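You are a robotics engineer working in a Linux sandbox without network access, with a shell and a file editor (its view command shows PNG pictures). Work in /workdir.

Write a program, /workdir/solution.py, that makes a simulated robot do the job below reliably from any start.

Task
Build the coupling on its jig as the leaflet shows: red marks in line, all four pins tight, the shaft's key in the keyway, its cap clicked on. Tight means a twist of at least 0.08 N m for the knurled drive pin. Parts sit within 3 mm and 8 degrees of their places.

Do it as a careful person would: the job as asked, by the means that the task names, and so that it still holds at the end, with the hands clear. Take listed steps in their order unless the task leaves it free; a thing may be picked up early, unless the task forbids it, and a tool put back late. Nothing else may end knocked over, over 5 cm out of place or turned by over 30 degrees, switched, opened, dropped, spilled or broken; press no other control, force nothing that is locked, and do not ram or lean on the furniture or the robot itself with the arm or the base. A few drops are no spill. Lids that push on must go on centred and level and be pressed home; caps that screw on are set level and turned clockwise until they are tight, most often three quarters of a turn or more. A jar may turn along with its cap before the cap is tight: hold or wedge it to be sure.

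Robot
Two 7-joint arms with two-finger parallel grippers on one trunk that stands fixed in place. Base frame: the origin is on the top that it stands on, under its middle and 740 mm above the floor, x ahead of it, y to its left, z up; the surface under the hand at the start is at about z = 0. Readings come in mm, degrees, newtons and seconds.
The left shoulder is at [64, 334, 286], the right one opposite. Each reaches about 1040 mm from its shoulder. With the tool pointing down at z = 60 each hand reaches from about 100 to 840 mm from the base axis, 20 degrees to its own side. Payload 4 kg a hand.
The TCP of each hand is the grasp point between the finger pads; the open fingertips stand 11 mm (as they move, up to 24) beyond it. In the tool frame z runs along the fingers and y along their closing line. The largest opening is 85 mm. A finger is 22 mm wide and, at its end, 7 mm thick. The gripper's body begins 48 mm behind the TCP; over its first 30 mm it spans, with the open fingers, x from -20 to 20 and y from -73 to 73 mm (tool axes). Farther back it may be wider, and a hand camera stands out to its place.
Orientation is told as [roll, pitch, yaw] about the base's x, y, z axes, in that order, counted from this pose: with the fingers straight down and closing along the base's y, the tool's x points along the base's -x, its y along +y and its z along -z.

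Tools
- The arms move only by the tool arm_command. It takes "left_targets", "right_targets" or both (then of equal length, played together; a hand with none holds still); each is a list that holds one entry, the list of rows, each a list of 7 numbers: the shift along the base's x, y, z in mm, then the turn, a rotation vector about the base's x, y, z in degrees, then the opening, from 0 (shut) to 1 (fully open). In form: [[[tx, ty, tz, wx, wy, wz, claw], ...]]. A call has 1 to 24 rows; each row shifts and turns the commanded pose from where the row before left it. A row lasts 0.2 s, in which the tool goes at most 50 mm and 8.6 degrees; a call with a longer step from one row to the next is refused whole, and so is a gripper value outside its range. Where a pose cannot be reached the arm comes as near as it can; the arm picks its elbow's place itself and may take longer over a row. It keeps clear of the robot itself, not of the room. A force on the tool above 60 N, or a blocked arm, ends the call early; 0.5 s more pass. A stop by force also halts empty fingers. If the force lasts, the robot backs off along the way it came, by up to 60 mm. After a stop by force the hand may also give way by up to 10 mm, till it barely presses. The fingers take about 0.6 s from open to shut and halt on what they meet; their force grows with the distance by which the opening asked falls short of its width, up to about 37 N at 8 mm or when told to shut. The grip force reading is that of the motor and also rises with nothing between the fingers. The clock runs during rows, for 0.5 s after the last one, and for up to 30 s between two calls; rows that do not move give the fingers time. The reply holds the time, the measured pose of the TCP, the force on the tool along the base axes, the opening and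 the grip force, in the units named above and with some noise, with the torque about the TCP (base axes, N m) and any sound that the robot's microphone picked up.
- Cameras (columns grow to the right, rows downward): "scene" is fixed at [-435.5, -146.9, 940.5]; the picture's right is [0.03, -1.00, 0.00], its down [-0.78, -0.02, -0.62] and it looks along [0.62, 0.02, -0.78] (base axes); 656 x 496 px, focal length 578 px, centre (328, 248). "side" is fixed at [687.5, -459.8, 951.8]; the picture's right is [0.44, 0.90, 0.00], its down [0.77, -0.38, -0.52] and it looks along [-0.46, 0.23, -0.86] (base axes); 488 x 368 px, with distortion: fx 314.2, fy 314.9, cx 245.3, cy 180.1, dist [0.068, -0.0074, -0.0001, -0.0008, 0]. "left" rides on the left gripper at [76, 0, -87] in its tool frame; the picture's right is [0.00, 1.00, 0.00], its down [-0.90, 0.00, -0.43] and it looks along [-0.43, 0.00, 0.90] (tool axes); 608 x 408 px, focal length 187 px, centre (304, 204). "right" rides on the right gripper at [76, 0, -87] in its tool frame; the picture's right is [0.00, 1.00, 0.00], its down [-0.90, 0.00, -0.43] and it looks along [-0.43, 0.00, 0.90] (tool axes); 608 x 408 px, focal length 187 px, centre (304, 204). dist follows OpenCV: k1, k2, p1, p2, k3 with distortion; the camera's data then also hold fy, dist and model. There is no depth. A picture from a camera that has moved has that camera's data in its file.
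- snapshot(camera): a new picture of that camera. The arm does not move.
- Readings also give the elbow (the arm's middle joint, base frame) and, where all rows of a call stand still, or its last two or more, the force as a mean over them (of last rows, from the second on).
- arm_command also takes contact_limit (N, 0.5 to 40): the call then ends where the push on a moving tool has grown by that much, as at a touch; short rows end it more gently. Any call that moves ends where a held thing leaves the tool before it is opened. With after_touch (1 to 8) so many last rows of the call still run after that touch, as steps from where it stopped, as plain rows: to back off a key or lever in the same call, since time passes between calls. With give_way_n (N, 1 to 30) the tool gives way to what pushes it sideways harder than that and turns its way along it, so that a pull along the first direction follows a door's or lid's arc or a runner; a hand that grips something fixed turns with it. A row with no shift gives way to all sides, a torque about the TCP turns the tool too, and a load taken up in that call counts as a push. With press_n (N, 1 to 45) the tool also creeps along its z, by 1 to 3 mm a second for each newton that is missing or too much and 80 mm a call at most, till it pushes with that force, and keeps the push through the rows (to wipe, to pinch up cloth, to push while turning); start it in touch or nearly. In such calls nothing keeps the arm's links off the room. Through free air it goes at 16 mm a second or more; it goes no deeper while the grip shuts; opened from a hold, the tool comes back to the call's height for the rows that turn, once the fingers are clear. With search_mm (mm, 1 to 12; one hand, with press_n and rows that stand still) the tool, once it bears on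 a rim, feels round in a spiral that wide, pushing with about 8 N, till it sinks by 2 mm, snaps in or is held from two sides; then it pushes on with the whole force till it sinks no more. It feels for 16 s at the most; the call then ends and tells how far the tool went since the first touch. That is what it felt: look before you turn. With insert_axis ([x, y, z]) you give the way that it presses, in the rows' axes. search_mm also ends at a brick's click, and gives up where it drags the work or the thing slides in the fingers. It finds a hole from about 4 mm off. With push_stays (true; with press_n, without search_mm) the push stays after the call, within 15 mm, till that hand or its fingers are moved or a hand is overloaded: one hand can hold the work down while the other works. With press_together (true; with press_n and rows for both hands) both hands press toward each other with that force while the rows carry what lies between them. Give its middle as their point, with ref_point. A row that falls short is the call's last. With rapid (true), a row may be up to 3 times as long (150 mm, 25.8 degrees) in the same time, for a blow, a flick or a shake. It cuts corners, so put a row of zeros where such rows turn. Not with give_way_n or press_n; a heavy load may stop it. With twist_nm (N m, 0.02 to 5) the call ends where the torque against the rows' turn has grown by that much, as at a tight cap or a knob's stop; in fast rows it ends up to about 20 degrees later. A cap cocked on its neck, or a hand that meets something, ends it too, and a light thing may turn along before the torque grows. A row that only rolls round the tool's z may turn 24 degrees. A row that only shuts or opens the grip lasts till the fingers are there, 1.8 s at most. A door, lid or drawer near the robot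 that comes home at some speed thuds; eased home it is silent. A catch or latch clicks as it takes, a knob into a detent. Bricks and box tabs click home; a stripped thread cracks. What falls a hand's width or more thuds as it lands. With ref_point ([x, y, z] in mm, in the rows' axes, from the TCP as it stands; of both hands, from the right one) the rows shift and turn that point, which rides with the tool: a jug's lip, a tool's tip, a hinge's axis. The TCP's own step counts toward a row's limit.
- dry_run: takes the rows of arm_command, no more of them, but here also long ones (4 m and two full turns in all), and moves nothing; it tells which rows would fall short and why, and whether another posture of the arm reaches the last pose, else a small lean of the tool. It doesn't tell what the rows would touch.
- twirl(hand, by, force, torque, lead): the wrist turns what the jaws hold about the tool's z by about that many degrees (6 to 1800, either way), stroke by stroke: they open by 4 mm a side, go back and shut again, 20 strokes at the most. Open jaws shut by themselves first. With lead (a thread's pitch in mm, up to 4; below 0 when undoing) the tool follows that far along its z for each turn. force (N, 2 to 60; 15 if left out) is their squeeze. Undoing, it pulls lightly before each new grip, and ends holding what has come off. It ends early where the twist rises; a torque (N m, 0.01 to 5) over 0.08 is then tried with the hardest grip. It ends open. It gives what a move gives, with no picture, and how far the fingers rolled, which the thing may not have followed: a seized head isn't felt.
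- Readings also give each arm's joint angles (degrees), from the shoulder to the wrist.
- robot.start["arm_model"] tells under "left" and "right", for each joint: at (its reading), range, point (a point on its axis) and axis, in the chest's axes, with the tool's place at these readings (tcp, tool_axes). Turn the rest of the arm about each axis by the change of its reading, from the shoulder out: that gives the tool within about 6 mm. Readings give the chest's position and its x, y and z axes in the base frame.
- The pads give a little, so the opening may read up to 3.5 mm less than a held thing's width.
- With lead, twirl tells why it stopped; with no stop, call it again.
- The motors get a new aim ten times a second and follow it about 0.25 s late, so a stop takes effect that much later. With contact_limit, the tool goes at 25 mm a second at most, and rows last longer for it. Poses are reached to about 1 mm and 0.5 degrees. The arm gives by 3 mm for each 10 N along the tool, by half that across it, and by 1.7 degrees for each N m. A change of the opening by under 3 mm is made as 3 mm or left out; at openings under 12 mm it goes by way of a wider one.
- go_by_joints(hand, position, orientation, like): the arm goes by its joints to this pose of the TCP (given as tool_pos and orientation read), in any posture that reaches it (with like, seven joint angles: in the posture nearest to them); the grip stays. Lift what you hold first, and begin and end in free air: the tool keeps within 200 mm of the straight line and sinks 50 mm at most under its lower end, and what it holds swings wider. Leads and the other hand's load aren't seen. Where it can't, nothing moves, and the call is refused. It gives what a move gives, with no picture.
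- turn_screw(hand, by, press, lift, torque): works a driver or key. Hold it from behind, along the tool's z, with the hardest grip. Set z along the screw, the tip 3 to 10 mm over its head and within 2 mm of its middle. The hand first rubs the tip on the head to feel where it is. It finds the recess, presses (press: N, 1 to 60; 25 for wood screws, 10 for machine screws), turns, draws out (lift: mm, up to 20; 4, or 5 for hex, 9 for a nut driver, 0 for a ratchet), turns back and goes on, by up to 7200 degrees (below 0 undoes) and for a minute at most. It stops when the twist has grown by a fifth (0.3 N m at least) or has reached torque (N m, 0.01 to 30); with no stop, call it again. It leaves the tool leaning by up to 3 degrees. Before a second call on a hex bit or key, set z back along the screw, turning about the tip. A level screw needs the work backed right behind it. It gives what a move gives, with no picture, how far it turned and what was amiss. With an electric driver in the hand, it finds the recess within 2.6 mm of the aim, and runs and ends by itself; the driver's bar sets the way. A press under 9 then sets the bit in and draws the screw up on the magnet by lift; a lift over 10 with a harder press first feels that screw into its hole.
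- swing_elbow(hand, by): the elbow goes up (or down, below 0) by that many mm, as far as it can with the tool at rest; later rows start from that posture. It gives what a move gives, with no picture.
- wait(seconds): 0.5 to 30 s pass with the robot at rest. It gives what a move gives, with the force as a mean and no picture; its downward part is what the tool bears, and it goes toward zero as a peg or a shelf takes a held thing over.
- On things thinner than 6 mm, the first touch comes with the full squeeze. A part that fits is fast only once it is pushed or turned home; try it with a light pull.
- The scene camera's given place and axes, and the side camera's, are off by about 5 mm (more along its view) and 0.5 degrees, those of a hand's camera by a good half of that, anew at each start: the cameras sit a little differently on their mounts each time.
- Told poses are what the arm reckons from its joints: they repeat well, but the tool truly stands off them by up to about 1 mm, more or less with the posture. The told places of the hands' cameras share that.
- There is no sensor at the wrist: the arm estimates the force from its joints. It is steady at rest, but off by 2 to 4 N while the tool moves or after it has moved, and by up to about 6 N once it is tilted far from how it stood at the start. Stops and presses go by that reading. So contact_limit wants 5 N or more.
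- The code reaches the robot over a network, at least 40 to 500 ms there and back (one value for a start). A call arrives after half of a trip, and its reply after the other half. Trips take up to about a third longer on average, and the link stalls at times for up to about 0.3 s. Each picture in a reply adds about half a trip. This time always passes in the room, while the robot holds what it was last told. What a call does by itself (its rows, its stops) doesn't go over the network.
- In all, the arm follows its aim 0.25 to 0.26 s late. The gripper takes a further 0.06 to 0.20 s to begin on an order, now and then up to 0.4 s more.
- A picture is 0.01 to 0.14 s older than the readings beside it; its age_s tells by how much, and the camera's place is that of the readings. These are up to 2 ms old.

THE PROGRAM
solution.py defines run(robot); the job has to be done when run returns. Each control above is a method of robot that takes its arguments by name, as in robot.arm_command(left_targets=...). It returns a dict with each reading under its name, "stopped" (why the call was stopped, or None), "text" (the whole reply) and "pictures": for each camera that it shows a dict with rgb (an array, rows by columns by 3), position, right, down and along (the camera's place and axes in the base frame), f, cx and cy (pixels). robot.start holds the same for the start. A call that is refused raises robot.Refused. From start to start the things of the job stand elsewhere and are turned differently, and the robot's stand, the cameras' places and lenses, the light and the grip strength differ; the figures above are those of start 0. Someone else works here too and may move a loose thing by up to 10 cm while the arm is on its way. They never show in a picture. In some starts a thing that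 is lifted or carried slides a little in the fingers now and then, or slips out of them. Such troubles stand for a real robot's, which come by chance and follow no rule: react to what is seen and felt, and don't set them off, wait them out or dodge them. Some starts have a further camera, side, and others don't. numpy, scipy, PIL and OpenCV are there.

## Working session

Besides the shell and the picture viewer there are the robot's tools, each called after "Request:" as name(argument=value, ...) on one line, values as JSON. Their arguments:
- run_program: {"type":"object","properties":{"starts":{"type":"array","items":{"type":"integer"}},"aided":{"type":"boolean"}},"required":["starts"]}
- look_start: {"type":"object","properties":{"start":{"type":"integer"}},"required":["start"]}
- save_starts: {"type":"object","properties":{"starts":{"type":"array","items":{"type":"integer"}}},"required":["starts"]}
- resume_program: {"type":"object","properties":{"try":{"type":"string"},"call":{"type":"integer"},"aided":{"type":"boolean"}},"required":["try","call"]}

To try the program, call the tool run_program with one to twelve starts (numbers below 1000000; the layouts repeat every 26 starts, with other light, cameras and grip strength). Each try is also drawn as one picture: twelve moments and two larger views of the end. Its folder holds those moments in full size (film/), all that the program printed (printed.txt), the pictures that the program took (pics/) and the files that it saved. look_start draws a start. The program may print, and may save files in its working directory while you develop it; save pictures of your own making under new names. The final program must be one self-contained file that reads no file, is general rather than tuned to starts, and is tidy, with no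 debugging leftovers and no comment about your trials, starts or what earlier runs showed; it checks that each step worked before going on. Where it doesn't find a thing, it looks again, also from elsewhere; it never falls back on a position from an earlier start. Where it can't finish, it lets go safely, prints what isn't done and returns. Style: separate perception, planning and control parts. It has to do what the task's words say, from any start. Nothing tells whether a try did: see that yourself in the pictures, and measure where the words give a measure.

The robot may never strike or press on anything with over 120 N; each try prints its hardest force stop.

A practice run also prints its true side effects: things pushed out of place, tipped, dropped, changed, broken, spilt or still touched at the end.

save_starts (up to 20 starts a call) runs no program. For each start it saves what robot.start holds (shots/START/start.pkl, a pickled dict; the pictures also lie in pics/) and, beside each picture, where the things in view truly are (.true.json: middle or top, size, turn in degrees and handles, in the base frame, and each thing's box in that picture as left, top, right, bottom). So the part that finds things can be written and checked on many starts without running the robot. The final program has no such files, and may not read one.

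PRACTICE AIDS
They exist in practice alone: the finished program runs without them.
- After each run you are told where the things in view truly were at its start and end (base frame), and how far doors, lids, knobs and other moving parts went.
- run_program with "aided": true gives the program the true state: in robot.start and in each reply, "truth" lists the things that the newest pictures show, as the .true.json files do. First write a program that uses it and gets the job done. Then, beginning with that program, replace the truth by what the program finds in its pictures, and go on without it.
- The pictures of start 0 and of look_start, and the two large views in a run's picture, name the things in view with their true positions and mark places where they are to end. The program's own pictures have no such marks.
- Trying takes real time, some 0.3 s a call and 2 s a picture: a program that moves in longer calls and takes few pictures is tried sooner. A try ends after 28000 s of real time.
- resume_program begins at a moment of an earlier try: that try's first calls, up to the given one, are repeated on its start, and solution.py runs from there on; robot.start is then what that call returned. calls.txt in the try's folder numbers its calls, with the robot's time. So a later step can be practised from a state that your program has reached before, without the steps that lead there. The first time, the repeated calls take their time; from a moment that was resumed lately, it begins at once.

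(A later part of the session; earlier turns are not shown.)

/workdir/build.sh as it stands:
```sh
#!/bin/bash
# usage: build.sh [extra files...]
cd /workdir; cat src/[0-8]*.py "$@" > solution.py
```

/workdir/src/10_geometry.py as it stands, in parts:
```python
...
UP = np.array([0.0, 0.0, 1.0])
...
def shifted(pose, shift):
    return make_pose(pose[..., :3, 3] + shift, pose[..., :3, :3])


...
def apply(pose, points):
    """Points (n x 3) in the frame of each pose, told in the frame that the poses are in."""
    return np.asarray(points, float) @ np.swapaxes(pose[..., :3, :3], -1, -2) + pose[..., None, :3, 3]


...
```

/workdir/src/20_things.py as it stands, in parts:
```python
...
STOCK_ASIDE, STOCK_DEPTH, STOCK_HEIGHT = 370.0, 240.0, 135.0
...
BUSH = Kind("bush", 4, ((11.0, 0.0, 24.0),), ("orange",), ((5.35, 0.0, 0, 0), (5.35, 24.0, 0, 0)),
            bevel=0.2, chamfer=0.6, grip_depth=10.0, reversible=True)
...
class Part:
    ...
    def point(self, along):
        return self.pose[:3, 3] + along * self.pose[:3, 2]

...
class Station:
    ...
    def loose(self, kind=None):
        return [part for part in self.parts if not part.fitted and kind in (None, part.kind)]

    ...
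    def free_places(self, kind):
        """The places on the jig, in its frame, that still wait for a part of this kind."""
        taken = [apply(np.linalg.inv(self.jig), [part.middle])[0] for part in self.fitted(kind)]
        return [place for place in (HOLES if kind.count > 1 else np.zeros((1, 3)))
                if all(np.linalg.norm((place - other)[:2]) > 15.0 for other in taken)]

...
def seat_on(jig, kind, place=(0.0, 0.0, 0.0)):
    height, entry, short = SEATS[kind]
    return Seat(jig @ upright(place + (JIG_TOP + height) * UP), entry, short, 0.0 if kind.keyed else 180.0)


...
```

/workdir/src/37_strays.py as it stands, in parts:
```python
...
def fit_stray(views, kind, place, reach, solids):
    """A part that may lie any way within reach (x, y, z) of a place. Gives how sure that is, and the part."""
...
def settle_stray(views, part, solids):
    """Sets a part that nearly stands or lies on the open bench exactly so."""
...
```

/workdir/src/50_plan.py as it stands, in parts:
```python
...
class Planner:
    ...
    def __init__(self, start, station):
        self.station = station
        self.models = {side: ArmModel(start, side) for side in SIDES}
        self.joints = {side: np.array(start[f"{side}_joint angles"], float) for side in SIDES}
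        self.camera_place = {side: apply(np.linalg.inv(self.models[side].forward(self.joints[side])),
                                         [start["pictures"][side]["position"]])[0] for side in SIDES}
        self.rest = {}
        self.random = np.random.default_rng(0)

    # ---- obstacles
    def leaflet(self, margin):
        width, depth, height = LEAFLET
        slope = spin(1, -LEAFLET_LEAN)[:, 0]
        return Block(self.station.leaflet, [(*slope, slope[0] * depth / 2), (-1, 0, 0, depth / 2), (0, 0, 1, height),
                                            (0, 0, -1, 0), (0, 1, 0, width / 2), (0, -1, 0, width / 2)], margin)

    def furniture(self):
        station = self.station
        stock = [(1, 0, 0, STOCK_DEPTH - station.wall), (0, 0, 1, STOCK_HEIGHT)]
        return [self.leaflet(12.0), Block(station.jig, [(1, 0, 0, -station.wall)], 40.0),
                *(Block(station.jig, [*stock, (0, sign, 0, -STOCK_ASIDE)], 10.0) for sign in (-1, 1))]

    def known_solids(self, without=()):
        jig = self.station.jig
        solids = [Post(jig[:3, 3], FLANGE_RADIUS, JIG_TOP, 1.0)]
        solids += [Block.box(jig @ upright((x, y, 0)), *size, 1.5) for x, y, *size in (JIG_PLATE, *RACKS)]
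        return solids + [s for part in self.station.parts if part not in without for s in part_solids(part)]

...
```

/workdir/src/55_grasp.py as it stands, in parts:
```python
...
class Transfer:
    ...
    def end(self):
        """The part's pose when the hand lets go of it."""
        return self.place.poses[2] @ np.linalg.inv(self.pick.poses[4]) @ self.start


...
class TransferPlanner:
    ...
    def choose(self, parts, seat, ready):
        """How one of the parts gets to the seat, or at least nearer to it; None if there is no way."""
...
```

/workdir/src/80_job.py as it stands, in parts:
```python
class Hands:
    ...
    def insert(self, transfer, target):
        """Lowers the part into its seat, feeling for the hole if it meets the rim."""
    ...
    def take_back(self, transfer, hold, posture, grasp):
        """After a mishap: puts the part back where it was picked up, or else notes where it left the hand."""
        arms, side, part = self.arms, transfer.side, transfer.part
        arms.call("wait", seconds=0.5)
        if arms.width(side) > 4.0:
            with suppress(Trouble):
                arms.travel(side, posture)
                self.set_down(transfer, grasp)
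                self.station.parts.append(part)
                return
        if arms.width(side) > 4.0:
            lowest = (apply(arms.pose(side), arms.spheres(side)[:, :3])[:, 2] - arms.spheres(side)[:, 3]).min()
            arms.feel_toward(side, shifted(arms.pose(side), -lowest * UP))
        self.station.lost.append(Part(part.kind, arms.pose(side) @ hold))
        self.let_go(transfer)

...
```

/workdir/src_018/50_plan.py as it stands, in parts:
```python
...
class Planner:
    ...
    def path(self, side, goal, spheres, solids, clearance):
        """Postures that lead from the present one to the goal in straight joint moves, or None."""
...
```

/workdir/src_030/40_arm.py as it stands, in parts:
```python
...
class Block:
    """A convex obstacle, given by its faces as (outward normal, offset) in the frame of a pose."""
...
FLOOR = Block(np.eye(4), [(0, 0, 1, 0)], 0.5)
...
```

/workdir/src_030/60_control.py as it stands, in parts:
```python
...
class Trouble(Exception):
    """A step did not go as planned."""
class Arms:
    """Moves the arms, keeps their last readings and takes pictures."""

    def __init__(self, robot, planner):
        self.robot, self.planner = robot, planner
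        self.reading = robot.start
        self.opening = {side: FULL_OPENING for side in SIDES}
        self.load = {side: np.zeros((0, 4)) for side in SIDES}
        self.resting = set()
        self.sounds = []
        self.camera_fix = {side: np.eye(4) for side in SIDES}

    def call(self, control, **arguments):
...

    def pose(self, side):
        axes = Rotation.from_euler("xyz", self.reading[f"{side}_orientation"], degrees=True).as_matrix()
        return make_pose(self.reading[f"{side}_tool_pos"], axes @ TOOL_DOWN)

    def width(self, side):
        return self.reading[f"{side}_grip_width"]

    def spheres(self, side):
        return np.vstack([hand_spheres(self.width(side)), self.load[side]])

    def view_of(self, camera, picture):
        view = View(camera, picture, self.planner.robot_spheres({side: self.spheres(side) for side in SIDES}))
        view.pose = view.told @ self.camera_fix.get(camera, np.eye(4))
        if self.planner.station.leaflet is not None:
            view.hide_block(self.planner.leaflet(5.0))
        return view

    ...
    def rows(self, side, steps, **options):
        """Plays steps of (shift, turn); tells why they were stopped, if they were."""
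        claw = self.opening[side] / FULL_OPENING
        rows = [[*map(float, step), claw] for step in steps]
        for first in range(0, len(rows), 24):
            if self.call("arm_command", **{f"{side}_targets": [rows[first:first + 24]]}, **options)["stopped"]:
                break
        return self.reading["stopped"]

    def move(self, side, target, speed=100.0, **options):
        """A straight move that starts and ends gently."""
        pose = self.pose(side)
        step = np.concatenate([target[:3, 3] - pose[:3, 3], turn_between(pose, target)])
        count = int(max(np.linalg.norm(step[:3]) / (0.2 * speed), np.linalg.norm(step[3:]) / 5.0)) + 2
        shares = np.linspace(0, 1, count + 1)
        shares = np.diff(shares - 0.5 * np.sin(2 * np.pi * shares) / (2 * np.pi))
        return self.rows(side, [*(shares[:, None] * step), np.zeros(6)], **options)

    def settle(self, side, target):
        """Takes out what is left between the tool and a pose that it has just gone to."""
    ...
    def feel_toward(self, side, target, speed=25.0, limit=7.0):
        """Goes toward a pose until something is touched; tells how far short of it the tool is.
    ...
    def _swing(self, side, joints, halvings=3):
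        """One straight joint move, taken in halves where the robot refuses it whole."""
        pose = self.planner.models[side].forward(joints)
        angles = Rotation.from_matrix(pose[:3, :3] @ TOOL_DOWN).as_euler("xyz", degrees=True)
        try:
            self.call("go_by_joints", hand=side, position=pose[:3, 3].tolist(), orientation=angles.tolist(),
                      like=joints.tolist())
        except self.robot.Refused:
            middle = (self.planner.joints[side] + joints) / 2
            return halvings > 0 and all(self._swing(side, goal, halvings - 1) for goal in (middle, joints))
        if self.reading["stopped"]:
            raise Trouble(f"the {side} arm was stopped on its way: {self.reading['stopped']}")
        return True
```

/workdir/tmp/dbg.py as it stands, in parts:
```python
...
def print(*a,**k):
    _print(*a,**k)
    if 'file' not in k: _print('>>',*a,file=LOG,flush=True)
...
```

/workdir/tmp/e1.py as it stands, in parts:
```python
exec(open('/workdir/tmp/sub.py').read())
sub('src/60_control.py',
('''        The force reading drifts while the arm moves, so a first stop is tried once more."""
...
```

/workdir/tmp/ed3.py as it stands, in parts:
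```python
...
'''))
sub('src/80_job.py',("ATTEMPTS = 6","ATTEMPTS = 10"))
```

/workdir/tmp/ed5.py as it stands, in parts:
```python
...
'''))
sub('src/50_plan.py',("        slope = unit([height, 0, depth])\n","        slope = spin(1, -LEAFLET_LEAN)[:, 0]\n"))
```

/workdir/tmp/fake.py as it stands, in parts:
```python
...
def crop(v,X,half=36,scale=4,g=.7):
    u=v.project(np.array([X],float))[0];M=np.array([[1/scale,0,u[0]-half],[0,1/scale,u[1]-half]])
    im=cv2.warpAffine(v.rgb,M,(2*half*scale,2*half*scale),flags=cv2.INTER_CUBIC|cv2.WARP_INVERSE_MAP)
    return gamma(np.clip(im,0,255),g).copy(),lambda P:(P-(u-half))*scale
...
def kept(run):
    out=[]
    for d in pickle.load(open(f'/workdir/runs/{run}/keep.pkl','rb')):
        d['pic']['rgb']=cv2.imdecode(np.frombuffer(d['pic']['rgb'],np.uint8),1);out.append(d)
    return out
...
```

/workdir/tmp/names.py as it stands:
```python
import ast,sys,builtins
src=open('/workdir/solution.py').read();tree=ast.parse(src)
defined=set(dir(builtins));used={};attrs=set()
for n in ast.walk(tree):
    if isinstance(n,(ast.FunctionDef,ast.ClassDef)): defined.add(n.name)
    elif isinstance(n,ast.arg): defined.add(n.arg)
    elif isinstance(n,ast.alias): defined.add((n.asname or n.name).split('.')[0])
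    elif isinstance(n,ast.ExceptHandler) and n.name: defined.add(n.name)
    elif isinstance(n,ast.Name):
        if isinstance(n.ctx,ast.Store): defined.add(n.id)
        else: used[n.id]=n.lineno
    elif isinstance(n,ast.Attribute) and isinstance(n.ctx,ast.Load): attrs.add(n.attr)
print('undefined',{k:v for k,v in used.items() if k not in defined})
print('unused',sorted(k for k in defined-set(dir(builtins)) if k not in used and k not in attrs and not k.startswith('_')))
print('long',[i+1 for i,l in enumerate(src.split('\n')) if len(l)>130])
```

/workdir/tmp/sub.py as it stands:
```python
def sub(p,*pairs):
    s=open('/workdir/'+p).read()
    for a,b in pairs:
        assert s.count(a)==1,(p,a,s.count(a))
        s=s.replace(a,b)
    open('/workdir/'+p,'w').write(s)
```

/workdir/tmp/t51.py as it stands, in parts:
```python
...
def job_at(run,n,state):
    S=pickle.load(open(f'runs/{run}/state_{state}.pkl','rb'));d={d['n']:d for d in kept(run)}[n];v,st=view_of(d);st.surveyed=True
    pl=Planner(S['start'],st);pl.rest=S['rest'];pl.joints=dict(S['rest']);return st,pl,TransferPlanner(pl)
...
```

```bash
cd /workdir && cat tmp/sub.py && python3 - <<'E'
import sys; sys.path.insert(0,'tmp')
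from sub import sub
sub('src/50_plan.py',
("""        self.rest = {}
        self.random""","""        self.rest = {}
        self.leeway = 0.0  # more room for the furniture, once an arm has touched something
        self.random"""),
("""        return [self.leaflet(12.0), Block(station.jig, [(1, 0, 0, -station.wall)], 40.0),
                *(Block(station.jig, [*stock, (0, sign, 0, -STOCK_ASIDE)], 10.0) for sign in (-1, 1))]""",
"""        return [self.leaflet(12.0 + self.leeway), Block(station.jig, [(1, 0, 0, -station.wall)], 40.0 + self.leeway),
                *(Block(station.jig, [*stock, (0, sign, 0, -STOCK_ASIDE)], 10.0 + self.leeway) for sign in (-1, 1))]"""))
sub('src/60_control.py',
("""    \"\"\"Moves the arms, keeps their last readings and takes pictures.\"\"\"
""","""    \"\"\"Moves the arms, keeps their last readings and takes pictures.\"\"\"

    BUMPS = ("passed its limit", "was blocked", "leant on")
"""),
("""    def pose(self, side):
""","""    def check_for_bump(self):
        if any(words in self.reading["text"] for words in self.BUMPS):
            self.planner.leeway = min(self.planner.leeway + 8.0, 16.0)
            raise Trouble("an arm ran into something")

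    def pose(self, side):
"""),
("""        return self.rows(side, [*(shares[:, None] * step), np.zeros(6)], **options)
""","""        self.rows(side, [*(shares[:, None] * step), np.zeros(6)], **options)
        self.check_for_bump()
"""),
("""        \"\"\"Plays steps of (shift, turn); tells why they were stopped, if they were.\"\"\"""","""        \"\"\"Plays steps of (shift, turn) until one of them is stopped.\"\"\""""),
("""                break
        return self.reading["stopped"]
""","""                break
"""),
("""        if self.reading["stopped"]:
            raise Trouble(f"the {side} arm was stopped""","""        self.check_for_bump()
        if self.reading["stopped"]:
            raise Trouble(f"the {side} arm was stopped"""))
sub('src/80_job.py',
("""        if arms.width(side) > 4.0:
            lowest = (apply(arms.pose(side), arms.spheres(side)[:, :3])[:, 2] - arms.spheres(side)[:, 3]).min()
            arms.feel_toward(side, shifted(arms.pose(side), -lowest * UP))
""","""        if arms.width(side) > 4.0:
            lowest = (apply(arms.pose(side), arms.spheres(side)[:, :3])[:, 2] - arms.spheres(side)[:, 3]).min()
            with suppress(Trouble):
                arms.feel_toward(side, shifted(arms.pose(side), -lowest * UP))
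"""))
E
grep -n "= arms.move\|if arms.move\|= self.move\|if self.move\|= arms.rows\|if arms.rows\|self.rows(" src/*.py; sleep 200; cat tmp/t44a.txt tmp/t44b.txt
```

```text
def sub(p,*pairs):
    s=open('/workdir/'+p).read()
    for a,b in pairs:
        assert s.count(a)==1,(p,a,s.count(a))
        s=s.replace(a,b)
    open('/workdir/'+p,'w').write(s)
src/60_control.py:72:        self.rows(side, [*(shares[:, None] * step), np.zeros(6)], **options)
src/60_control.py:95:        self.rows(side, np.zeros((2, 6)))
0 129s bus:l2/2 bus:l1/3 bus:r2/3 bus:l2/2 spi:l2/3 spa:l2/3 fla:r6/3 pin:r2/4>r2/5 pin:r1/5 pin:r1/4 pin:r1/5 sha:l1/3 cap:l2/3
13 120s bus:l2/3 bus:l1/5 bus:r2/5 bus:r1/2 spi:l2/2 spa:l2/3 fla:r5/3 pin:r1/5 pin:r1/5 pin:r2/5 pin:r2/3>l2/5 sha:l3/2 cap:l2/5
```

```bash
cd /workdir && ./build.sh && python3 tmp/names.py; ./build.sh tmp/dbg.py
```

```text
undefined {}
unused []
long []
```

Request:
run_program(starts=[56,59,61,64,67,68])

```text
start 56: the program ran to its end; ended at 2662 s after 747 calls; force stops 0; side effects: none; picture: runs/033_start56/film.png
truly, at the start (base frame, mm): buffer bush middle [111.0, -101.0, 12.0], turned 67.0 degrees; buffer bush middle [374.0, -535.0, 12.0], turned -130.0 degrees; buffer bush middle [135.0, -350.0, 12.0], turned -80.0 degrees; buffer bush middle [337.0, -191.0, 12.0], turned 41.0 degrees; centring spigot middle [44.0, -184.0, 17.0], turned 142.0 degrees; bronze spacer middle [221.0, 88.0, 5.0], turned -30.0 degrees; coupling flange middle [305.0, 273.0, 15.0], turned -57.0 degrees; keyed shaft middle [129.0, -213.0, 38.0], turned 83.0 degrees; shaft cap middle [273.0, 5.0, 9.0], turned -131.0 degrees; knurled drive pin middle [345.0, -276.0, 9.0], turned -68.0 degrees; knurled drive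 pin middle [270.0, -472.0, 9.0], turned -22.0 degrees; knurled drive pin middle [468.0, -395.0, 9.0], turned -32.0 degrees; knurled drive pin middle [322.0, -402.0, 9.0], turned -153.0 degrees; leaflet middle [506.0, -81.0, 133.0], turned -91.0 degrees; coupling carton middle [640.0, -740.0, 65.0], turned -93.0 degrees
truly, at the end (base frame, mm): buffer bush middle [282.0, -251.0, 58.0], turned -15.0 degrees; buffer bush middle [219.0, -189.0, 58.0], turned -104.0 degrees; buffer bush middle [219.0, -251.0, 58.0], turned 15.0 degrees; centring spigot middle [250.0, -220.0, 63.0], turned 168.0 degrees; bronze spacer middle [250.0, -220.0, 67.0], turned 30.0 degrees; coupling flange middle [250.0, -220.0, 87.0], turned -89.0 degrees; keyed shaft middle [248.0, -220.0, 118.0], turned -89.0 degrees; shaft cap middle [250.0, -220.0, 150.0], turned 143.0 degrees; knurled drive pin middle [219.0, -189.0, 80.0], turned 98.0 degrees; knurled drive pin middle [281.0, -189.0, 80.0], turned 74.0 degrees; knurled drive pin middle [282.0, -251.0, 80.0], turned -176.0 degrees; knurled drive pin middle [219.0, -252.0, 80.0], turned -76.0 degrees
put in bush 2: the left arm was stopped on its way: stopped (left hand): the held thing left the tool; the commanded pose is now the measured one
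The bush was found again.
put in pin 2: the right arm was stopped on its way: stopped (right hand): the held thing left the tool; the commanded pose is now the measured one
The pin was found again.
The coupling is built.

start 59: the program ran to its end; ended at 2346 s after 698 calls; force stops 0; side effects: none; picture: runs/033_start59/film.png
truly, at the start (base frame, mm): buffer bush middle [348.0, -275.0, 12.0], turned -92.0 degrees; buffer bush middle [198.0, -600.0, 12.0], turned -76.0 degrees; buffer bush middle [352.0, -136.0, 12.0], turned -180.0 degrees; buffer bush middle [356.0, -398.0, 12.0], turned -178.0 degrees; bronze spacer middle [300.0, -64.0, 5.0], turned -80.0 degrees; coupling flange middle [420.0, 189.0, 15.0], turned -64.0 degrees; keyed shaft middle [250.0, -122.0, 38.0], turned -38.0 degrees; shaft cap middle [309.0, -127.0, 9.0], turned -53.0 degrees; knurled drive pin middle [145.0, -35.0, 9.0], turned 142.0 degrees; knurled drive pin middle [279.0, -374.0, 9.0], turned 124.0 degrees; knurled drive pin middle [400.0, -462.0, 9.0], turned 162.0 degrees; knurled drive pin middle [169.0, -277.0, 9.0], turned -109.0 degrees; coupling carton middle [640.0, -740.0, 65.0], turned -93.0 degrees; leaflet middle [495.0, -201.0, 133.0], turned -93.0 degrees
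truly, at the end (base frame, mm): buffer bush middle [281.0, -252.0, 58.0], turned -135.0 degrees; buffer bush middle [219.0, -189.0, 58.0], turned -45.0 degrees; buffer bush middle [219.0, -251.0, 58.0], turned 135.0 degrees; buffer bush middle [281.0, -189.0, 58.0], turned -164.0 degrees; bronze spacer middle [250.0, -220.0, 67.0], turned -141.0 degrees; coupling flange middle [250.0, -220.0, 87.0], turned -91.0 degrees; keyed shaft middle [248.0, -220.0, 118.0], turned -93.0 degrees; shaft cap middle [250.0, -220.0, 150.0], turned -25.0 degrees; knurled drive pin middle [219.0, -189.0, 80.0], turned 94.0 degrees; knurled drive pin middle [219.0, -251.0, 80.0], turned -78.0 degrees; knurled drive pin middle [282.0, -190.0, 80.0], turned 91.0 degrees; knurled drive pin middle [281.0, -252.0, 80.0], turned -41.0 degrees
The coupling is built.

start 61: the program ran to its end; ended at 2361 s after 656 calls; force stops 0; side effects: none; picture: runs/033_start61/film.png
truly, at the start (base frame, mm): buffer bush middle [525.0, -381.0, 12.0], turned 65.0 degrees; buffer bush middle [554.0, -550.0, 12.0], turned -72.0 degrees; buffer bush middle [601.0, -489.0, 12.0], turned 51.0 degrees; buffer bush middle [313.0, -398.0, 12.0], turned 152.0 degrees; centring spigot middle [266.0, -141.0, 17.0], turned -9.0 degrees; bronze spacer middle [138.0, -286.0, 5.0], turned -120.0 degrees; coupling flange middle [176.0, 50.0, 15.0], turned 23.0 degrees; keyed shaft middle [84.0, -254.0, 38.0], turned 169.0 degrees; shaft cap middle [438.0, -154.0, 9.0], turned 167.0 degrees; knurled drive pin middle [475.0, -347.0, 9.0], turned 123.0 degrees; knurled drive pin middle [226.0, -344.0, 9.0], turned 96.0 degrees; knurled drive pin middle [469.0, -409.0, 9.0], turned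 83.0 degrees; knurled drive pin middle [424.0, -294.0, 15.0], turned -65.0 degrees; leaflet middle [560.0, -85.0, 133.0], turned -46.0 degrees
truly, at the end (base frame, mm): buffer bush middle [333.0, -306.0, 58.0], turned 30.0 degrees; buffer bush middle [377.0, -262.0, 58.0], turned 30.0 degrees; buffer bush middle [333.0, -218.0, 58.0], turned -180.0 degrees; buffer bush middle [289.0, -261.0, 58.0], turned 179.0 degrees; centring spigot middle [333.0, -262.0, 63.0], turned 2.0 degrees; bronze spacer middle [333.0, -262.0, 67.0], turned -78.0 degrees; coupling flange middle [333.0, -262.0, 87.0], turned -45.0 degrees; keyed shaft middle [332.0, -263.0, 118.0], turned -47.0 degrees; shaft cap middle [333.0, -262.0, 150.0], turned 150.0 degrees; knurled drive pin middle [332.0, -306.0, 80.0], turned -80.0 degrees; knurled drive pin middle [377.0, -262.0, 80.0], turned -14.0 degrees; knurled drive pin middle [289.0, -262.0, 80.0], turned 153.0 degrees; knurled drive pin middle [333.0, -218.0, 80.0], turned 118.0 degrees; buffer box middle [290.0, 346.0, 26.0], turned -37.0 degrees
put on the spacer: the hand did not get hold of the spacer
The coupling is built.

start 64: the program ran to its end; ended at 2361 s after 642 calls; force stops 0; side effects: none; picture: runs/033_start64/film.png
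truly, at the start (base frame, mm): buffer bush middle [627.0, -371.0, 12.0], turned 153.0 degrees; buffer bush middle [569.0, -289.0, 12.0], turned -168.0 degrees; buffer bush middle [495.0, -292.0, 12.0], turned -179.0 degrees; buffer bush middle [478.0, -206.0, 12.0], turned -61.0 degrees; centring spigot middle [156.0, -77.0, 17.0], turned 51.0 degrees; bronze spacer middle [224.0, -118.0, 5.0], turned 114.0 degrees; coupling flange middle [162.0, 63.0, 15.0], turned 117.0 degrees; keyed shaft middle [16.0, -184.0, 38.0], turned 174.0 degrees; shaft cap middle [258.0, -32.0, 9.0], turned 144.0 degrees; knurled drive pin middle [708.0, -459.0, 9.0], turned -32.0 degrees; knurled drive pin middle [301.0, -568.0, 9.0], turned -115.0 degrees; knurled drive pin middle [353.0, -486.0, 9.0], turned 127.0 degrees; knurled drive pin middle [563.0, -421.0, 9.0], turned -70.0 degrees; leaflet middle [587.0, -58.0, 133.0], turned -34.0 degrees
truly, at the end (base frame, mm): buffer bush middle [288.0, -261.0, 58.0], turned 60.0 degrees; buffer bush middle [333.0, -218.0, 58.0], turned 122.0 degrees; buffer bush middle [376.0, -262.0, 58.0], turned -180.0 degrees; buffer bush middle [332.0, -306.0, 58.0], turned -90.0 degrees; centring spigot middle [332.0, -261.0, 63.0], turned 36.0 degrees; bronze spacer middle [332.0, -261.0, 67.0], turned 159.0 degrees; coupling flange middle [332.0, -262.0, 87.0], turned -46.0 degrees; keyed shaft middle [331.0, -263.0, 118.0], turned -47.0 degrees; shaft cap middle [332.0, -262.0, 150.0], turned 133.0 degrees; knurled drive pin middle [333.0, -218.0, 80.0], turned 75.0 degrees; knurled drive pin middle [332.0, -306.0, 80.0], turned -74.0 degrees; knurled drive pin middle [288.0, -261.0, 80.0], turned 129.0 degrees; knurled drive pin middle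 [376.0, -262.0, 80.0], turned -15.0 degrees; buffer box middle [290.0, 346.0, 26.0], turned -37.0 degrees
put in pin 4: the right arm was stopped on its way: stopped (right hand): the held thing left the tool; the commanded pose is now the measured one
The pin was found again.
The coupling is built.

start 67: the program ran to its end; ended at 1502 s after 404 calls; force stops 0; side effects: none; picture: runs/033_start67/film.png
truly, at the start (base frame, mm): buffer bush middle [314.0, -290.0, 12.0], turned -153.0 degrees; buffer bush middle [215.0, -448.0, 12.0], turned -123.0 degrees; buffer bush middle [-15.0, -343.0, 12.0], turned 170.0 degrees; buffer bush middle [98.0, -127.0, 12.0], turned 149.0 degrees; centring spigot middle [215.0, 53.0, 17.0], turned -97.0 degrees; bronze spacer middle [341.0, -153.0, 5.0], turned -69.0 degrees; coupling flange middle [266.0, 189.0, 15.0], turned -18.0 degrees; keyed shaft middle [104.0, 166.0, 38.0], turned -54.0 degrees; shaft cap middle [123.0, -60.0, 9.0], turned 137.0 degrees; knurled drive pin middle [182.0, -326.0, 9.0], turned -125.0 degrees; knurled drive pin middle [-26.0, -425.0, 9.0], turned 158.0 degrees; knurled drive pin middle [241.0, -276.0, 9.0], turned -12.0 degrees; knurled drive pin middle [30.0, -152.0, 9.0], turned 171.0 degrees; leaflet middle [522.0, -266.0, 133.0], turned -87.0 degrees; buffer box middle [600.0, 290.0, 26.0], turned -82.0 degrees; coupling carton middle [590.0, -690.0, 65.0], turned -93.0 degrees
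truly, at the end (base frame, mm): buffer bush middle [231.0, -201.0, 58.0], turned 144.0 degrees; buffer bush middle [231.0, -139.0, 58.0], turned 134.0 degrees; buffer bush middle [212.0, -290.0, 11.0], turned 83.0 degrees; buffer bush middle [169.0, -201.0, 58.0], turned -178.0 degrees; centring spigot middle [215.0, 53.0, 17.0], turned -97.0 degrees; bronze spacer middle [341.0, -153.0, 5.0], turned -69.0 degrees; coupling flange middle [266.0, 189.0, 15.0], turned -18.0 degrees; keyed shaft middle [104.0, 166.0, 38.0], turned -54.0 degrees; shaft cap middle [123.0, -60.0, 9.0], turned 137.0 degrees; knurled drive pin middle [179.0, -325.0, 9.0], turned 164.0 degrees; knurled drive pin middle [-26.0, -425.0, 9.0], turned 158.0 degrees; knurled drive pin middle [242.0, -272.0, 9.0], turned 78.0 degrees; knurled drive pin middle [30.0, -152.0, 9.0], turned 171.0 degrees
put in bush 4: the right arm was stopped on its way: stopped (right hand): the held thing left the tool; the commanded pose is now the measured one
The bush was found again.
put in bush 4: no way to bring a bush to its place
The bush was found again.
put in bush 4: no way to bring a bush to its place
The bush was found again.
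put in bush 4: no way to bring a bush to its place
The bush was found again.
put in bush 4: no way to bring a bush to its place
The bush was found again.
put in bush 4: no way to bring a bush to its place
The bush was found again.
put in bush 4: no way to bring a bush to its place
The bush was found again.
put in bush 4: no way to bring a bush to its place
The bush was found again.
put in bush 4: no way to bring a bush to its place
The bush was found again.
put in bush 4: no way to bring a bush to its place
Not done: put in bush 4; put in the spigot; put on the spacer; put on the flange, red marks in line; put in pin 1; put in pin 2; put in pin 3; put in pin 4; tighten pin 1; tighten pin 2; tighten pin 3; tighten pin 4; put in the shaft, key in the keyway; click on the cap

start 68: the program ran to its end; ended at 2283 s after 716 calls; force stops 0; side effects: none; picture: runs/033_start68/film.png
truly, at the start (base frame, mm): buffer bush middle [493.0, -384.0, 12.0], turned -141.0 degrees; buffer bush middle [285.0, -353.0, 12.0], turned -150.0 degrees; buffer bush middle [582.0, -344.0, 12.0], turned -44.0 degrees; buffer bush middle [425.0, -227.0, 12.0], turned 25.0 degrees; centring spigot middle [48.0, -117.0, 17.0], turned 17.0 degrees; bronze spacer middle [313.0, -128.0, 5.0], turned 120.0 degrees; coupling flange middle [191.0, 74.0, 15.0], turned -77.0 degrees; keyed shaft middle [231.0, -144.0, 38.0], turned 179.0 degrees; shaft cap middle [181.0, -280.0, 9.0], turned -3.0 degrees; knurled drive pin middle [570.0, -415.0, 9.0], turned 99.0 degrees; knurled drive pin middle [456.0, -354.0, 9.0], turned 33.0 degrees; knurled drive pin middle [548.0, -529.0, 9.0], turned 88.0 degrees; knurled drive pin middle [426.0, -297.0, 9.0], turned -145.0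 degrees; leaflet middle [626.0, -119.0, 133.0], turned -51.0 degrees
truly, at the end (base frame, mm): buffer bush middle [376.0, -262.0, 58.0], turned -90.0 degrees; buffer bush middle [288.0, -262.0, 58.0], turned 120.0 degrees; buffer bush middle [332.0, -218.0, 58.0], turned 60.0 degrees; buffer bush middle [332.0, -306.0, 58.0], turned 30.0 degrees; centring spigot middle [333.0, -262.0, 63.0], turned 77.0 degrees; bronze spacer middle [333.0, -261.0, 67.0], turned 121.0 degrees; coupling flange middle [332.0, -262.0, 87.0], turned -45.0 degrees; keyed shaft middle [332.0, -263.0, 118.0], turned -44.0 degrees; shaft cap middle [333.0, -262.0, 150.0], turned 27.0 degrees; knurled drive pin middle [376.0, -262.0, 80.0], turned -60.0 degrees; knurled drive pin middle [332.0, -218.0, 80.0], turned 90.0 degrees; knurled drive pin middle [332.0, -306.0, 80.0], turned -76.0 degrees; knurled drive pin middle [288.0, -262.0, 80.0], turned 120.0 degrees; buffer box middle [290.0, 346.0, 26.0], turned -37.0 degrees
put in the shaft, key in the keyway: the shaft does not show in its seat
The shaft was found again.
The coupling is built.
```

```bash
cd /workdir; cat tmp/t44a.txt tmp/t44b.txt; cat tmp/t51.py; cat tmp/stray.py | head -30; sed -n '/STEP put in bush 4/,$p' runs/033_start67/log.txt | grep -v look_from | cut -c1-190 | awk '/go_by/{if(!/stopped/ && !hold) next} /TRANSFER/{hold=1} /^>>/{hold=0} {print}' | head -40
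```

```text
0 129s bus:l2/2 bus:l1/3 bus:r2/3 bus:l2/2 spi:l2/3 spa:l2/3 fla:r6/3 pin:r2/4>r2/5 pin:r1/5 pin:r1/4 pin:r1/5 sha:l1/3 cap:l2/3
1 177s bus:r3/3 bus:r1/2 bus:r1/3 bus:l4/3 spi:l1/3>r2/3 spa:r1/3 fla:l1/3 pin:l1/4 pin:r2/4 pin:r2/1>l3/4 pin:l2/3>r2/5 sha:r6/3 cap:r2/2
2 396s bus:r3/3 bus:r1/3 bus:l5/4 bus:r6/2 spi:r3/3>r1/3 spa:r1/2 fla:r1/2 pin:l3/4 pin:r3/5 pin:l5/4 pin:r3/3>r1/4 sha:r3/4 cap:r2/3
3 378s bus:l2/2 bus:r2/3 bus:r1/3 bus:r1/3 spi:l2/2 spa:l1/3 fla:r4/3 pin:r1/5 pin:r2/5 pin:l2/3>r5/5 pin:r2/3>l2/5 sha:l1/2 cap:l2/4
4 316s bus:l3/2 bus:l2/3 bus:r2/4 bus:r2/4>l2/2 spi:l2/4 spa:l1/4 fla:l2/3 pin:r2/5 pin:l4/3>r4/4 pin:r1/2>l3/5 pin:r2/4>r1/4 sha:l3/5 cap:l2/3
5 169s bus:l2/5 bus:r2/4 bus:r1/4 bus:r1/3 spi:l2/2 spa:l1/2 fla:l1/3 pin:r2/3 pin:r1/5 pin:l3/3 pin:NONE sha:l3/3 cap:l2/3
6 167s bus:r2/3 bus:r1/3 bus:r1/4 bus:r1/4 spi:r2/3 spa:r1/3 fla:l2/3 pin:r3/4 pin:r2/5 pin:r2/3>r1/2>r1/4 pin:r2/1>r1/5 sha:l2/3 cap:l1/2
7 191s bus:l3/2 bus:l1/2 bus:r2/3 bus:r1/5 spi:l3/2>l1/3 spa:l2/2 fla:l2/4 pin:r2/4 pin:r3/3>r1/5 pin:r2/4>r1/5 pin:l4/3>l1/5 sha:l2/2 cap:r4/1>l3/3
8 178s bus:l2/3 bus:r2/3 bus:r1/3 bus:r1/3 spi:r2/4>l2/3 spa:l1/3 fla:r5/3 pin:r1/4 pin:r2/4 pin:l2/4 pin:r2/2>r2/4 sha:l3/6 cap:l2/3
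9 138s bus:r2/2 bus:r1/3 bus:r1/3 bus:r2/2 spi:l1/2 spa:l2/2>l1/3 fla:r4/3 pin:r1/3>r1/4 pin:r1/4 pin:r1/5 pin:r2/3>r1/5 sha:l2/3>l1/4 cap:l2/3
13 120s bus:l2/3 bus:l1/5 bus:r2/5 bus:r1/2 spi:l2/2 spa:l2/3 fla:r5/3 pin:r1/5 pin:r1/5 pin:r2/5 pin:r2/3>l2/5 sha:l3/2 cap:l2/5
14 181s bus:r3/2 bus:r1/3 bus:r2/2 bus:r1/2 spi:r1/3 spa:r1/2 fla:l1/3 pin:l1/3 pin:l2/3 pin:r3/1>l5/1>l1/5 pin:r3/1>r1/5 sha:r2/4 cap:r1/3
15 459s bus:l2/3 bus:l1/3 bus:r2/3 bus:r2/5>l3/2 spi:l1/3 spa:l1/3 fla:l1/3 pin:l2/3>l1/5 pin:r1/6>r3/4 pin:l3/3>l1/4 pin:l3/3>r3/4 sha:r2/4 cap:l2/3
16 340s bus:l2/3 bus:l1/2 bus:r2/4 bus:r1/3 spi:l2/4 spa:l1/4 fla:r4/3 pin:r1/5 pin:r1/4 pin:r2/4 pin:r2/3>r1/4 sha:l1/3 cap:l2/3
17 404s bus:r2/3 bus:r1/6 bus:r1/3 bus:r1/3 spi:r1/3 spa:r1/3 fla:l2/4 pin:r4/4>l3/5 pin:r3/4 pin:l5/3>l1/5 pin:l3/1>l1/6 sha:r3/4 cap:r2/3>r1/3
18 163s bus:r2/3 bus:r1/3 bus:r1/6 bus:r1/3 spi:r1/3>r2/3 spa:l2/3 fla:l1/3 pin:r2/4 pin:r1/4 pin:r1/4 pin:r3/4>r1/4 sha:r2/3 cap:r2/3
20 170s bus:r3/3 bus:r1/3 bus:r1/2 bus:l3/4 spi:r3/3 spa:r2/3 fla:l1/3 pin:l1/6 pin:l1/2>l1/4 pin:l2/3>r3/5 pin:r2/4>r1/4 sha:l2/4>l2/3 cap:r4/2
21 190s bus:l2/3 bus:l1/4 bus:r2/3 bus:r1/3 spi:l3/3 spa:l2/5>l1/5 fla:r4/4 pin:r1/5 pin:r1/4 pin:r1/2>r2/4 pin:l2/4>r5/5 sha:l1/3 cap:l3/4
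22 164s bus:r2/3 bus:r1/3 bus:r1/4 bus:r2/2 spi:l3/5 spa:l2/4 fla:l2/3 pin:l1/3>l1/5 pin:r2/4 pin:l5/5 pin:r4/3>r1/6 sha:r5/4>r1/3 cap:r2/3
exec(open('/workdir/tmp/stray.py').read())
import time
def job_at(run,n,state):
    S=pickle.load(open(f'runs/{run}/state_{state}.pkl','rb'));d={d['n']:d for d in kept(run)}[n];v,st=view_of(d);st.surveyed=True
    pl=Planner(S['start'],st);pl.rest=S['rest'];pl.joints=dict(S['rest']);return st,pl,TransferPlanner(pl)
if __name__=='__main__':
    K={d['n']:d for d in kept('031_start73')};V=[view_of(K[n])[0] for n in (921,924,927,929)]
    st,pl,tp=job_at('031_start73',929,642);S=pl.known_solids()+[FLOOR]
    s,part=fit_stray(V,SHAFT,np.array([282,26,10.]),(6.,6.,6.),S);settle_stray(V,part,S);st.parts.append(part)
    print({k:m.base for k,m in pl.models.items()})
    for p in (part,part.reversed()):
        print('foot,top in leaflet',apply(np.linalg.inv(st.leaflet),[p.point(0),p.point(76)]).round())
        for g in grips_for(p):
            h=[round(float(pl.hand_gap(g.poses,hand_spheres(min(85,g.width+7)),[pl.leaflet(0.)])[0]))]
            r=[len(tp.picks(side,part,g,min(85,g.width+7))) for side in SIDES]
            if h[0]>0 or any(r): print(g.width,round(g.cost,1),h,r,end='; ')
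        print()
exec(open('/workdir/tmp/fake.py').read())
def overlay(views,part,count=6,half=30,scale=3):
    ims=[]
    for v in views[:count]:
        px=v.lens[0,0]/np.linalg.norm(part.middle-v.pose[:3,3]);h=int(px*(np.hypot(part.kind.radius,part.kind.length/2)+8));sc=max(1,round(90/h))
        im,f=crop(v,part.middle,h,sc,.8);pts,_=outline(part.kind,apply(np.linalg.inv(part.pose),[v.pose[:3,3]])[0])
        for u in f(v.project(apply(part.pose,pts))): cv2.circle(im,tuple(np.round(u).astype(int)),1 if sc>2 else 0,(0,255,0),-1)
        ims.append(cv2.resize(im,(170,170),interpolation=cv2.INTER_AREA))
    while len(ims)<count: ims.append(ims[0]*0)
    return np.hstack(ims)
STEP put in bush 4 after call 137
TRANSFER bush [ -12.7 -353.6   12. ] right stage 50 50 22.0 42.0 11.0 [-145.1   47.9   27.4  122.4  -14.6   65.7 -158.8] [  3.2  53.8 -25.  111.3 -36.3  45.9 144.6]
   138 424.6 set_opening arm_c r  [-123.0, -649.4, 447.7] [1.5, -0.8, -0.5] 42.4 
   139 428.8 <genexpr> go_by l  [535.3, 288.4, 333.0] [-1.1, -0.7, 1.0] 30.5 
   140 432.9 <genexpr> go_by l  [216.7, 663.2, 447.4] [0.9, -0.4, 0.7] 30.5 
   141 441.7 <genexpr> go_by r  [-67.5, -368.1, 76.7] [2.0, 1.4, 1.2] 42.4 
   142 look right confirm
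     refine bush 0.29 no truth
     refine bush 0.58 no truth
TRANSFER bush [ -14.8 -343.    12. ] right stage -45 -45 22.0 42.0 12.7 [-160.4   42.5    0.   125.1    2.4   57.5    0.7] [  2.1  51.2 -26.  117.9 -42.1  35.5 -34.9]
   143 449.9 set_opening arm_c r  [-67.5, -368.2, 76.8] [2.0, 1.4, 1.2] 42.4 
   144 458.9 <genexpr> go_by r  [-68.9, -365.4, 70.2] [-0.9, 1.6, 2.6] 42.4 
   145 look right confirm
     refine bush 0.61 no truth
   146 461.1 move arm_c r  [-49.2, -356.8, 49.3] [1.3, 1.5, 1.1] 42.4 
   147 463.6 move arm_c r {'contact_limit': 7.0} [-29.4, -348.9, 27.6] [0.9, 0.5, 3.1] 42.4 
   148 465.1 move arm_c r  [-31.0, -348.9, 28.7] [2.9, 0.5, 1.9] 42.4 
   149 466.7 set_opening arm_c r  [-30.8, -348.9, 28.7] [3.1, 0.1, 2.2] 21.9 
   150 472.7 move arm_c r  [-29.9, -348.6, 47.9] [0.9, 0.6, -0.5] 21.9 
   151 475.5 <genexpr> go_by r  [11.5, -446.3, 61.4] [1.3, 1.6, 1.3] 21.9 
   152 478.2 <genexpr> go_by r  [160.1, -536.8, 49.9] [-1.2, 0.0, -3.0] 21.9 
   153 480.3 <genexpr> go_by r  [235.9, -456.3, 53.3] [0.0, -1.3, -0.3] 0.0 ['stopped (right hand): the held thing left the tool; the commanded pose is now the measured']
   154 481.6 carry_out wait r {'seconds': 0.5} [235.0, -457.6, 53.1] [-0.3, -0.5, 0.2] 0.0 
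   155 483.1 set_opening arm_c r  [234.9, -457.5, 53.1] [-0.3, -0.5, 0.2] 10.0 
   156 484.9 move arm_c r  [237.0, -491.3, 90.0] [0.0, 2.8, 0.2] 10.0 
>> put in bush 4: the right arm was stopped on its way: stopped (right hand): the held thing left the tool; the commanded pose is now the measured one
     spots [array([ 208.6, -299. ,    0. ])]
     stray bush at [ 208.6 -299.    26. ] [170, 172, 175, 178] sure 0.66 [ 211.2 -288.6   12.5] no truth 7s
     refine bush 0.58 no truth
>> The bush was found again.
>> put in bush 4: no way to bring a bush to its place
     seat bush 0.29 False no truth
     spots [array([ 209.6, -290.1,    0. ])]
     stray bush at [ 209.6 -290.1   26. ] [197, 199, 202, 205] sure 0.64 [ 211.2 -289.    12.5] no truth 2s
     refine bush 0.62 no truth
>> The bush was found again.
>> put in bush 4: no way to bring a bush to its place
     seat bush 0.25 False no truth
     spots [array([ 212.6, -290.5,    0. ])]
     stray bush at [ 212.6 -290.5   26. ] [225, 227, 230, 233] sure 0.60 [ 211.  -288.8   12.5] no truth 6s
```

View /workdir/runs/033_start67/film.png

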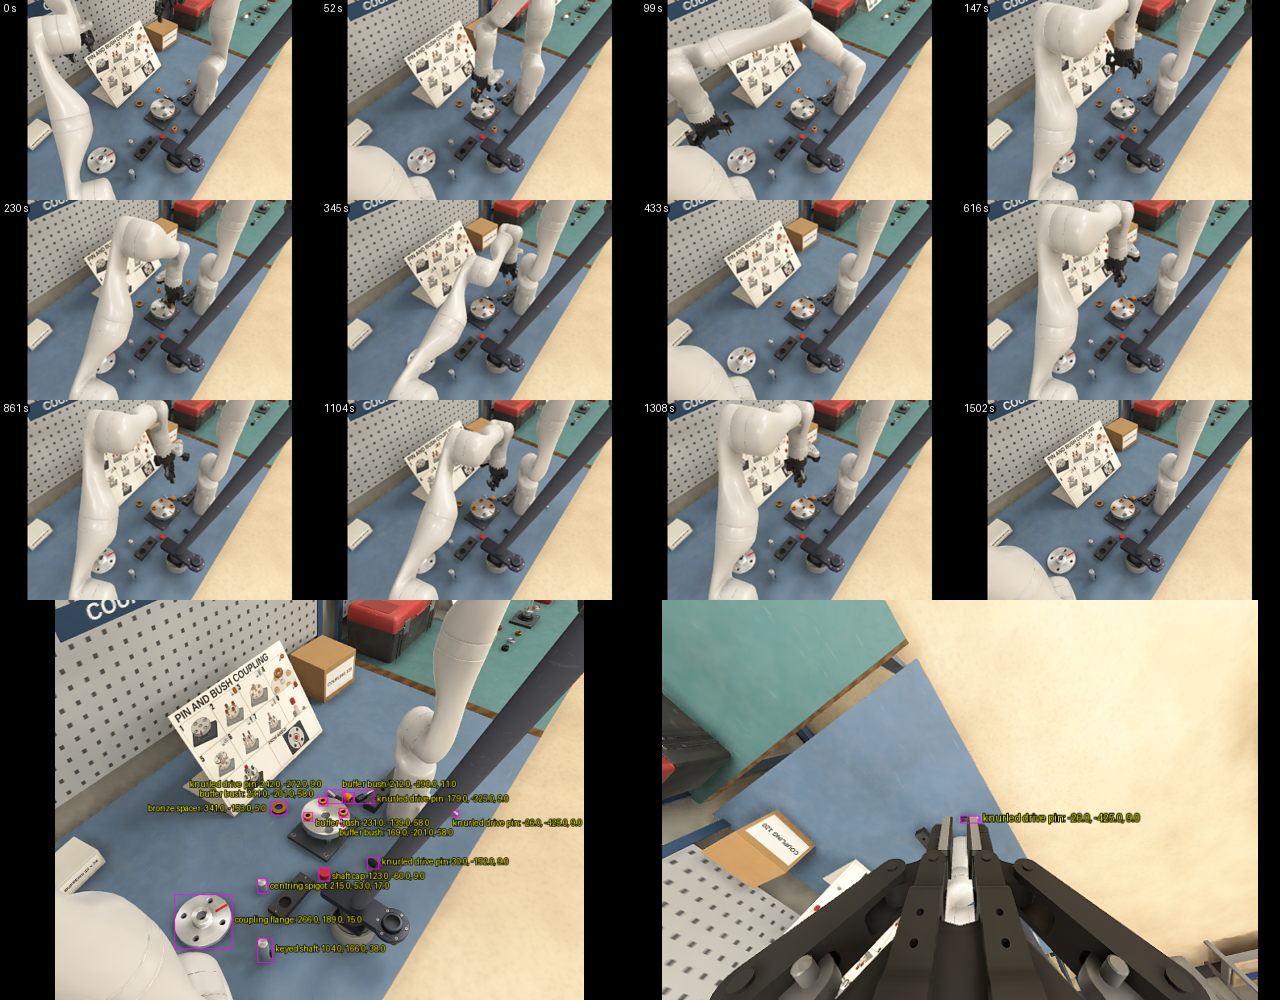

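```bash
cd /workdir && ls runs/033_start67/*.pkl; cat > tmp/t61.py <<'E'
__name__='x'
exec(open('/workdir/tmp/t51.py').read())
K={d['n']:d for d in kept('033_start67')};V=[view_of(K[n])[0] for n in (170,172,175,178)]
st,pl,tp=job_at('033_start67',178,137);S=pl.known_solids()+[FLOOR]
s,part=fit_stray(V,BUSH,np.array([211,-289,12.]),(6.,6.,6.),S);settle_stray(V,part,S);st.parts.append(part)
print({k:m.base for k,m in pl.models.items()},part.middle,part.pose[:3,2])
near=[p for p in st.loose() if p is not part and np.linalg.norm(p.middle-part.middle)<100]
for p in near: print(p.kind.name,p.point(0),p.point(p.kind.length))
cv2.imwrite('tmp/o.png',np.vstack([np.hstack([crop(v,part.middle,80,2)[0] for v in V])])[...,::-1])
seat=seat_on(st.jig,BUSH,st.free_places(BUSH)[0])
for gone in ([],near[:1],near[1:2],near):
    keep=st.parts;st.parts=[p for p in keep if p not in gone];t=time.time()
    x=tp.choose([part],seat,lambda p:p.at_rest);print(len(gone),x and (x.side,x.cost,x.seat.on_bench),time.time()-t);st.parts=keep
for p in near:
    t=time.time();x=tp.choose([p],seat_on(st.jig,p.kind,st.free_places(p.kind)[0]),lambda p:False);print(x and (x.side,x.cost,x.end[:3,3]),time.time()-t)
E
python3 tmp/t61.py; cat tmp/t44a.txt tmp/t44b.txt | grep "^1[0-2]\|^2[3-5]"
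```

```text
runs/033_start67/keep.pkl
runs/033_start67/state_0.pkl
runs/033_start67/state_110.pkl
runs/033_start67/state_137.pkl
runs/033_start67/state_401.pkl
runs/033_start67/state_404.pkl
runs/033_start67/state_60.pkl
runs/033_start67/state_85.pkl
{'left': array([ 60.1, 330. ,   0. ]), 'right': array([  60.1, -330. ,    0. ])} [ 211.08 -288.61   11.  ] [ 1.   -0.07  0.  ]
pin [ 271.86 -280.83    8.5 ] [ 212.82 -270.16    8.5 ]
pin [ 175.45 -355.1     8.5 ] [ 190.07 -296.91    8.5 ]
0 None 18.541274785995483
1 ('right', np.float64(3.4056866560731693), True) 2.818638324737549
1 ('left', np.float64(6.446687315498824), True) 7.9863574504852295
2 ('right', np.float64(3.1672017872316953), True) 3.331162691116333
('left', np.float64(5.342473368618445), array([327.71, -16.47,   8.5 ])) 5.587223768234253
None 12.628616333007812
10 109s bus:l2/3 bus:l1/3 bus:l1/5 bus:r2/4 spi:l1/2 spa:l3/3 fla:r5/3 pin:r1/4 pin:r3/4 pin:r2/3>r2/4 pin:l2/2>l1/4 sha:l2/3 cap:l2/3
23 108s bus:l2/2 bus:l1/2 bus:r2/3 bus:r1/3 spi:l2/4 spa:l1/2 fla:r6/5 pin:r2/4>r1/5 pin:r2/5 pin:r1/4 pin:l1/1>l1/5 sha:l2/3 cap:l2/3
```

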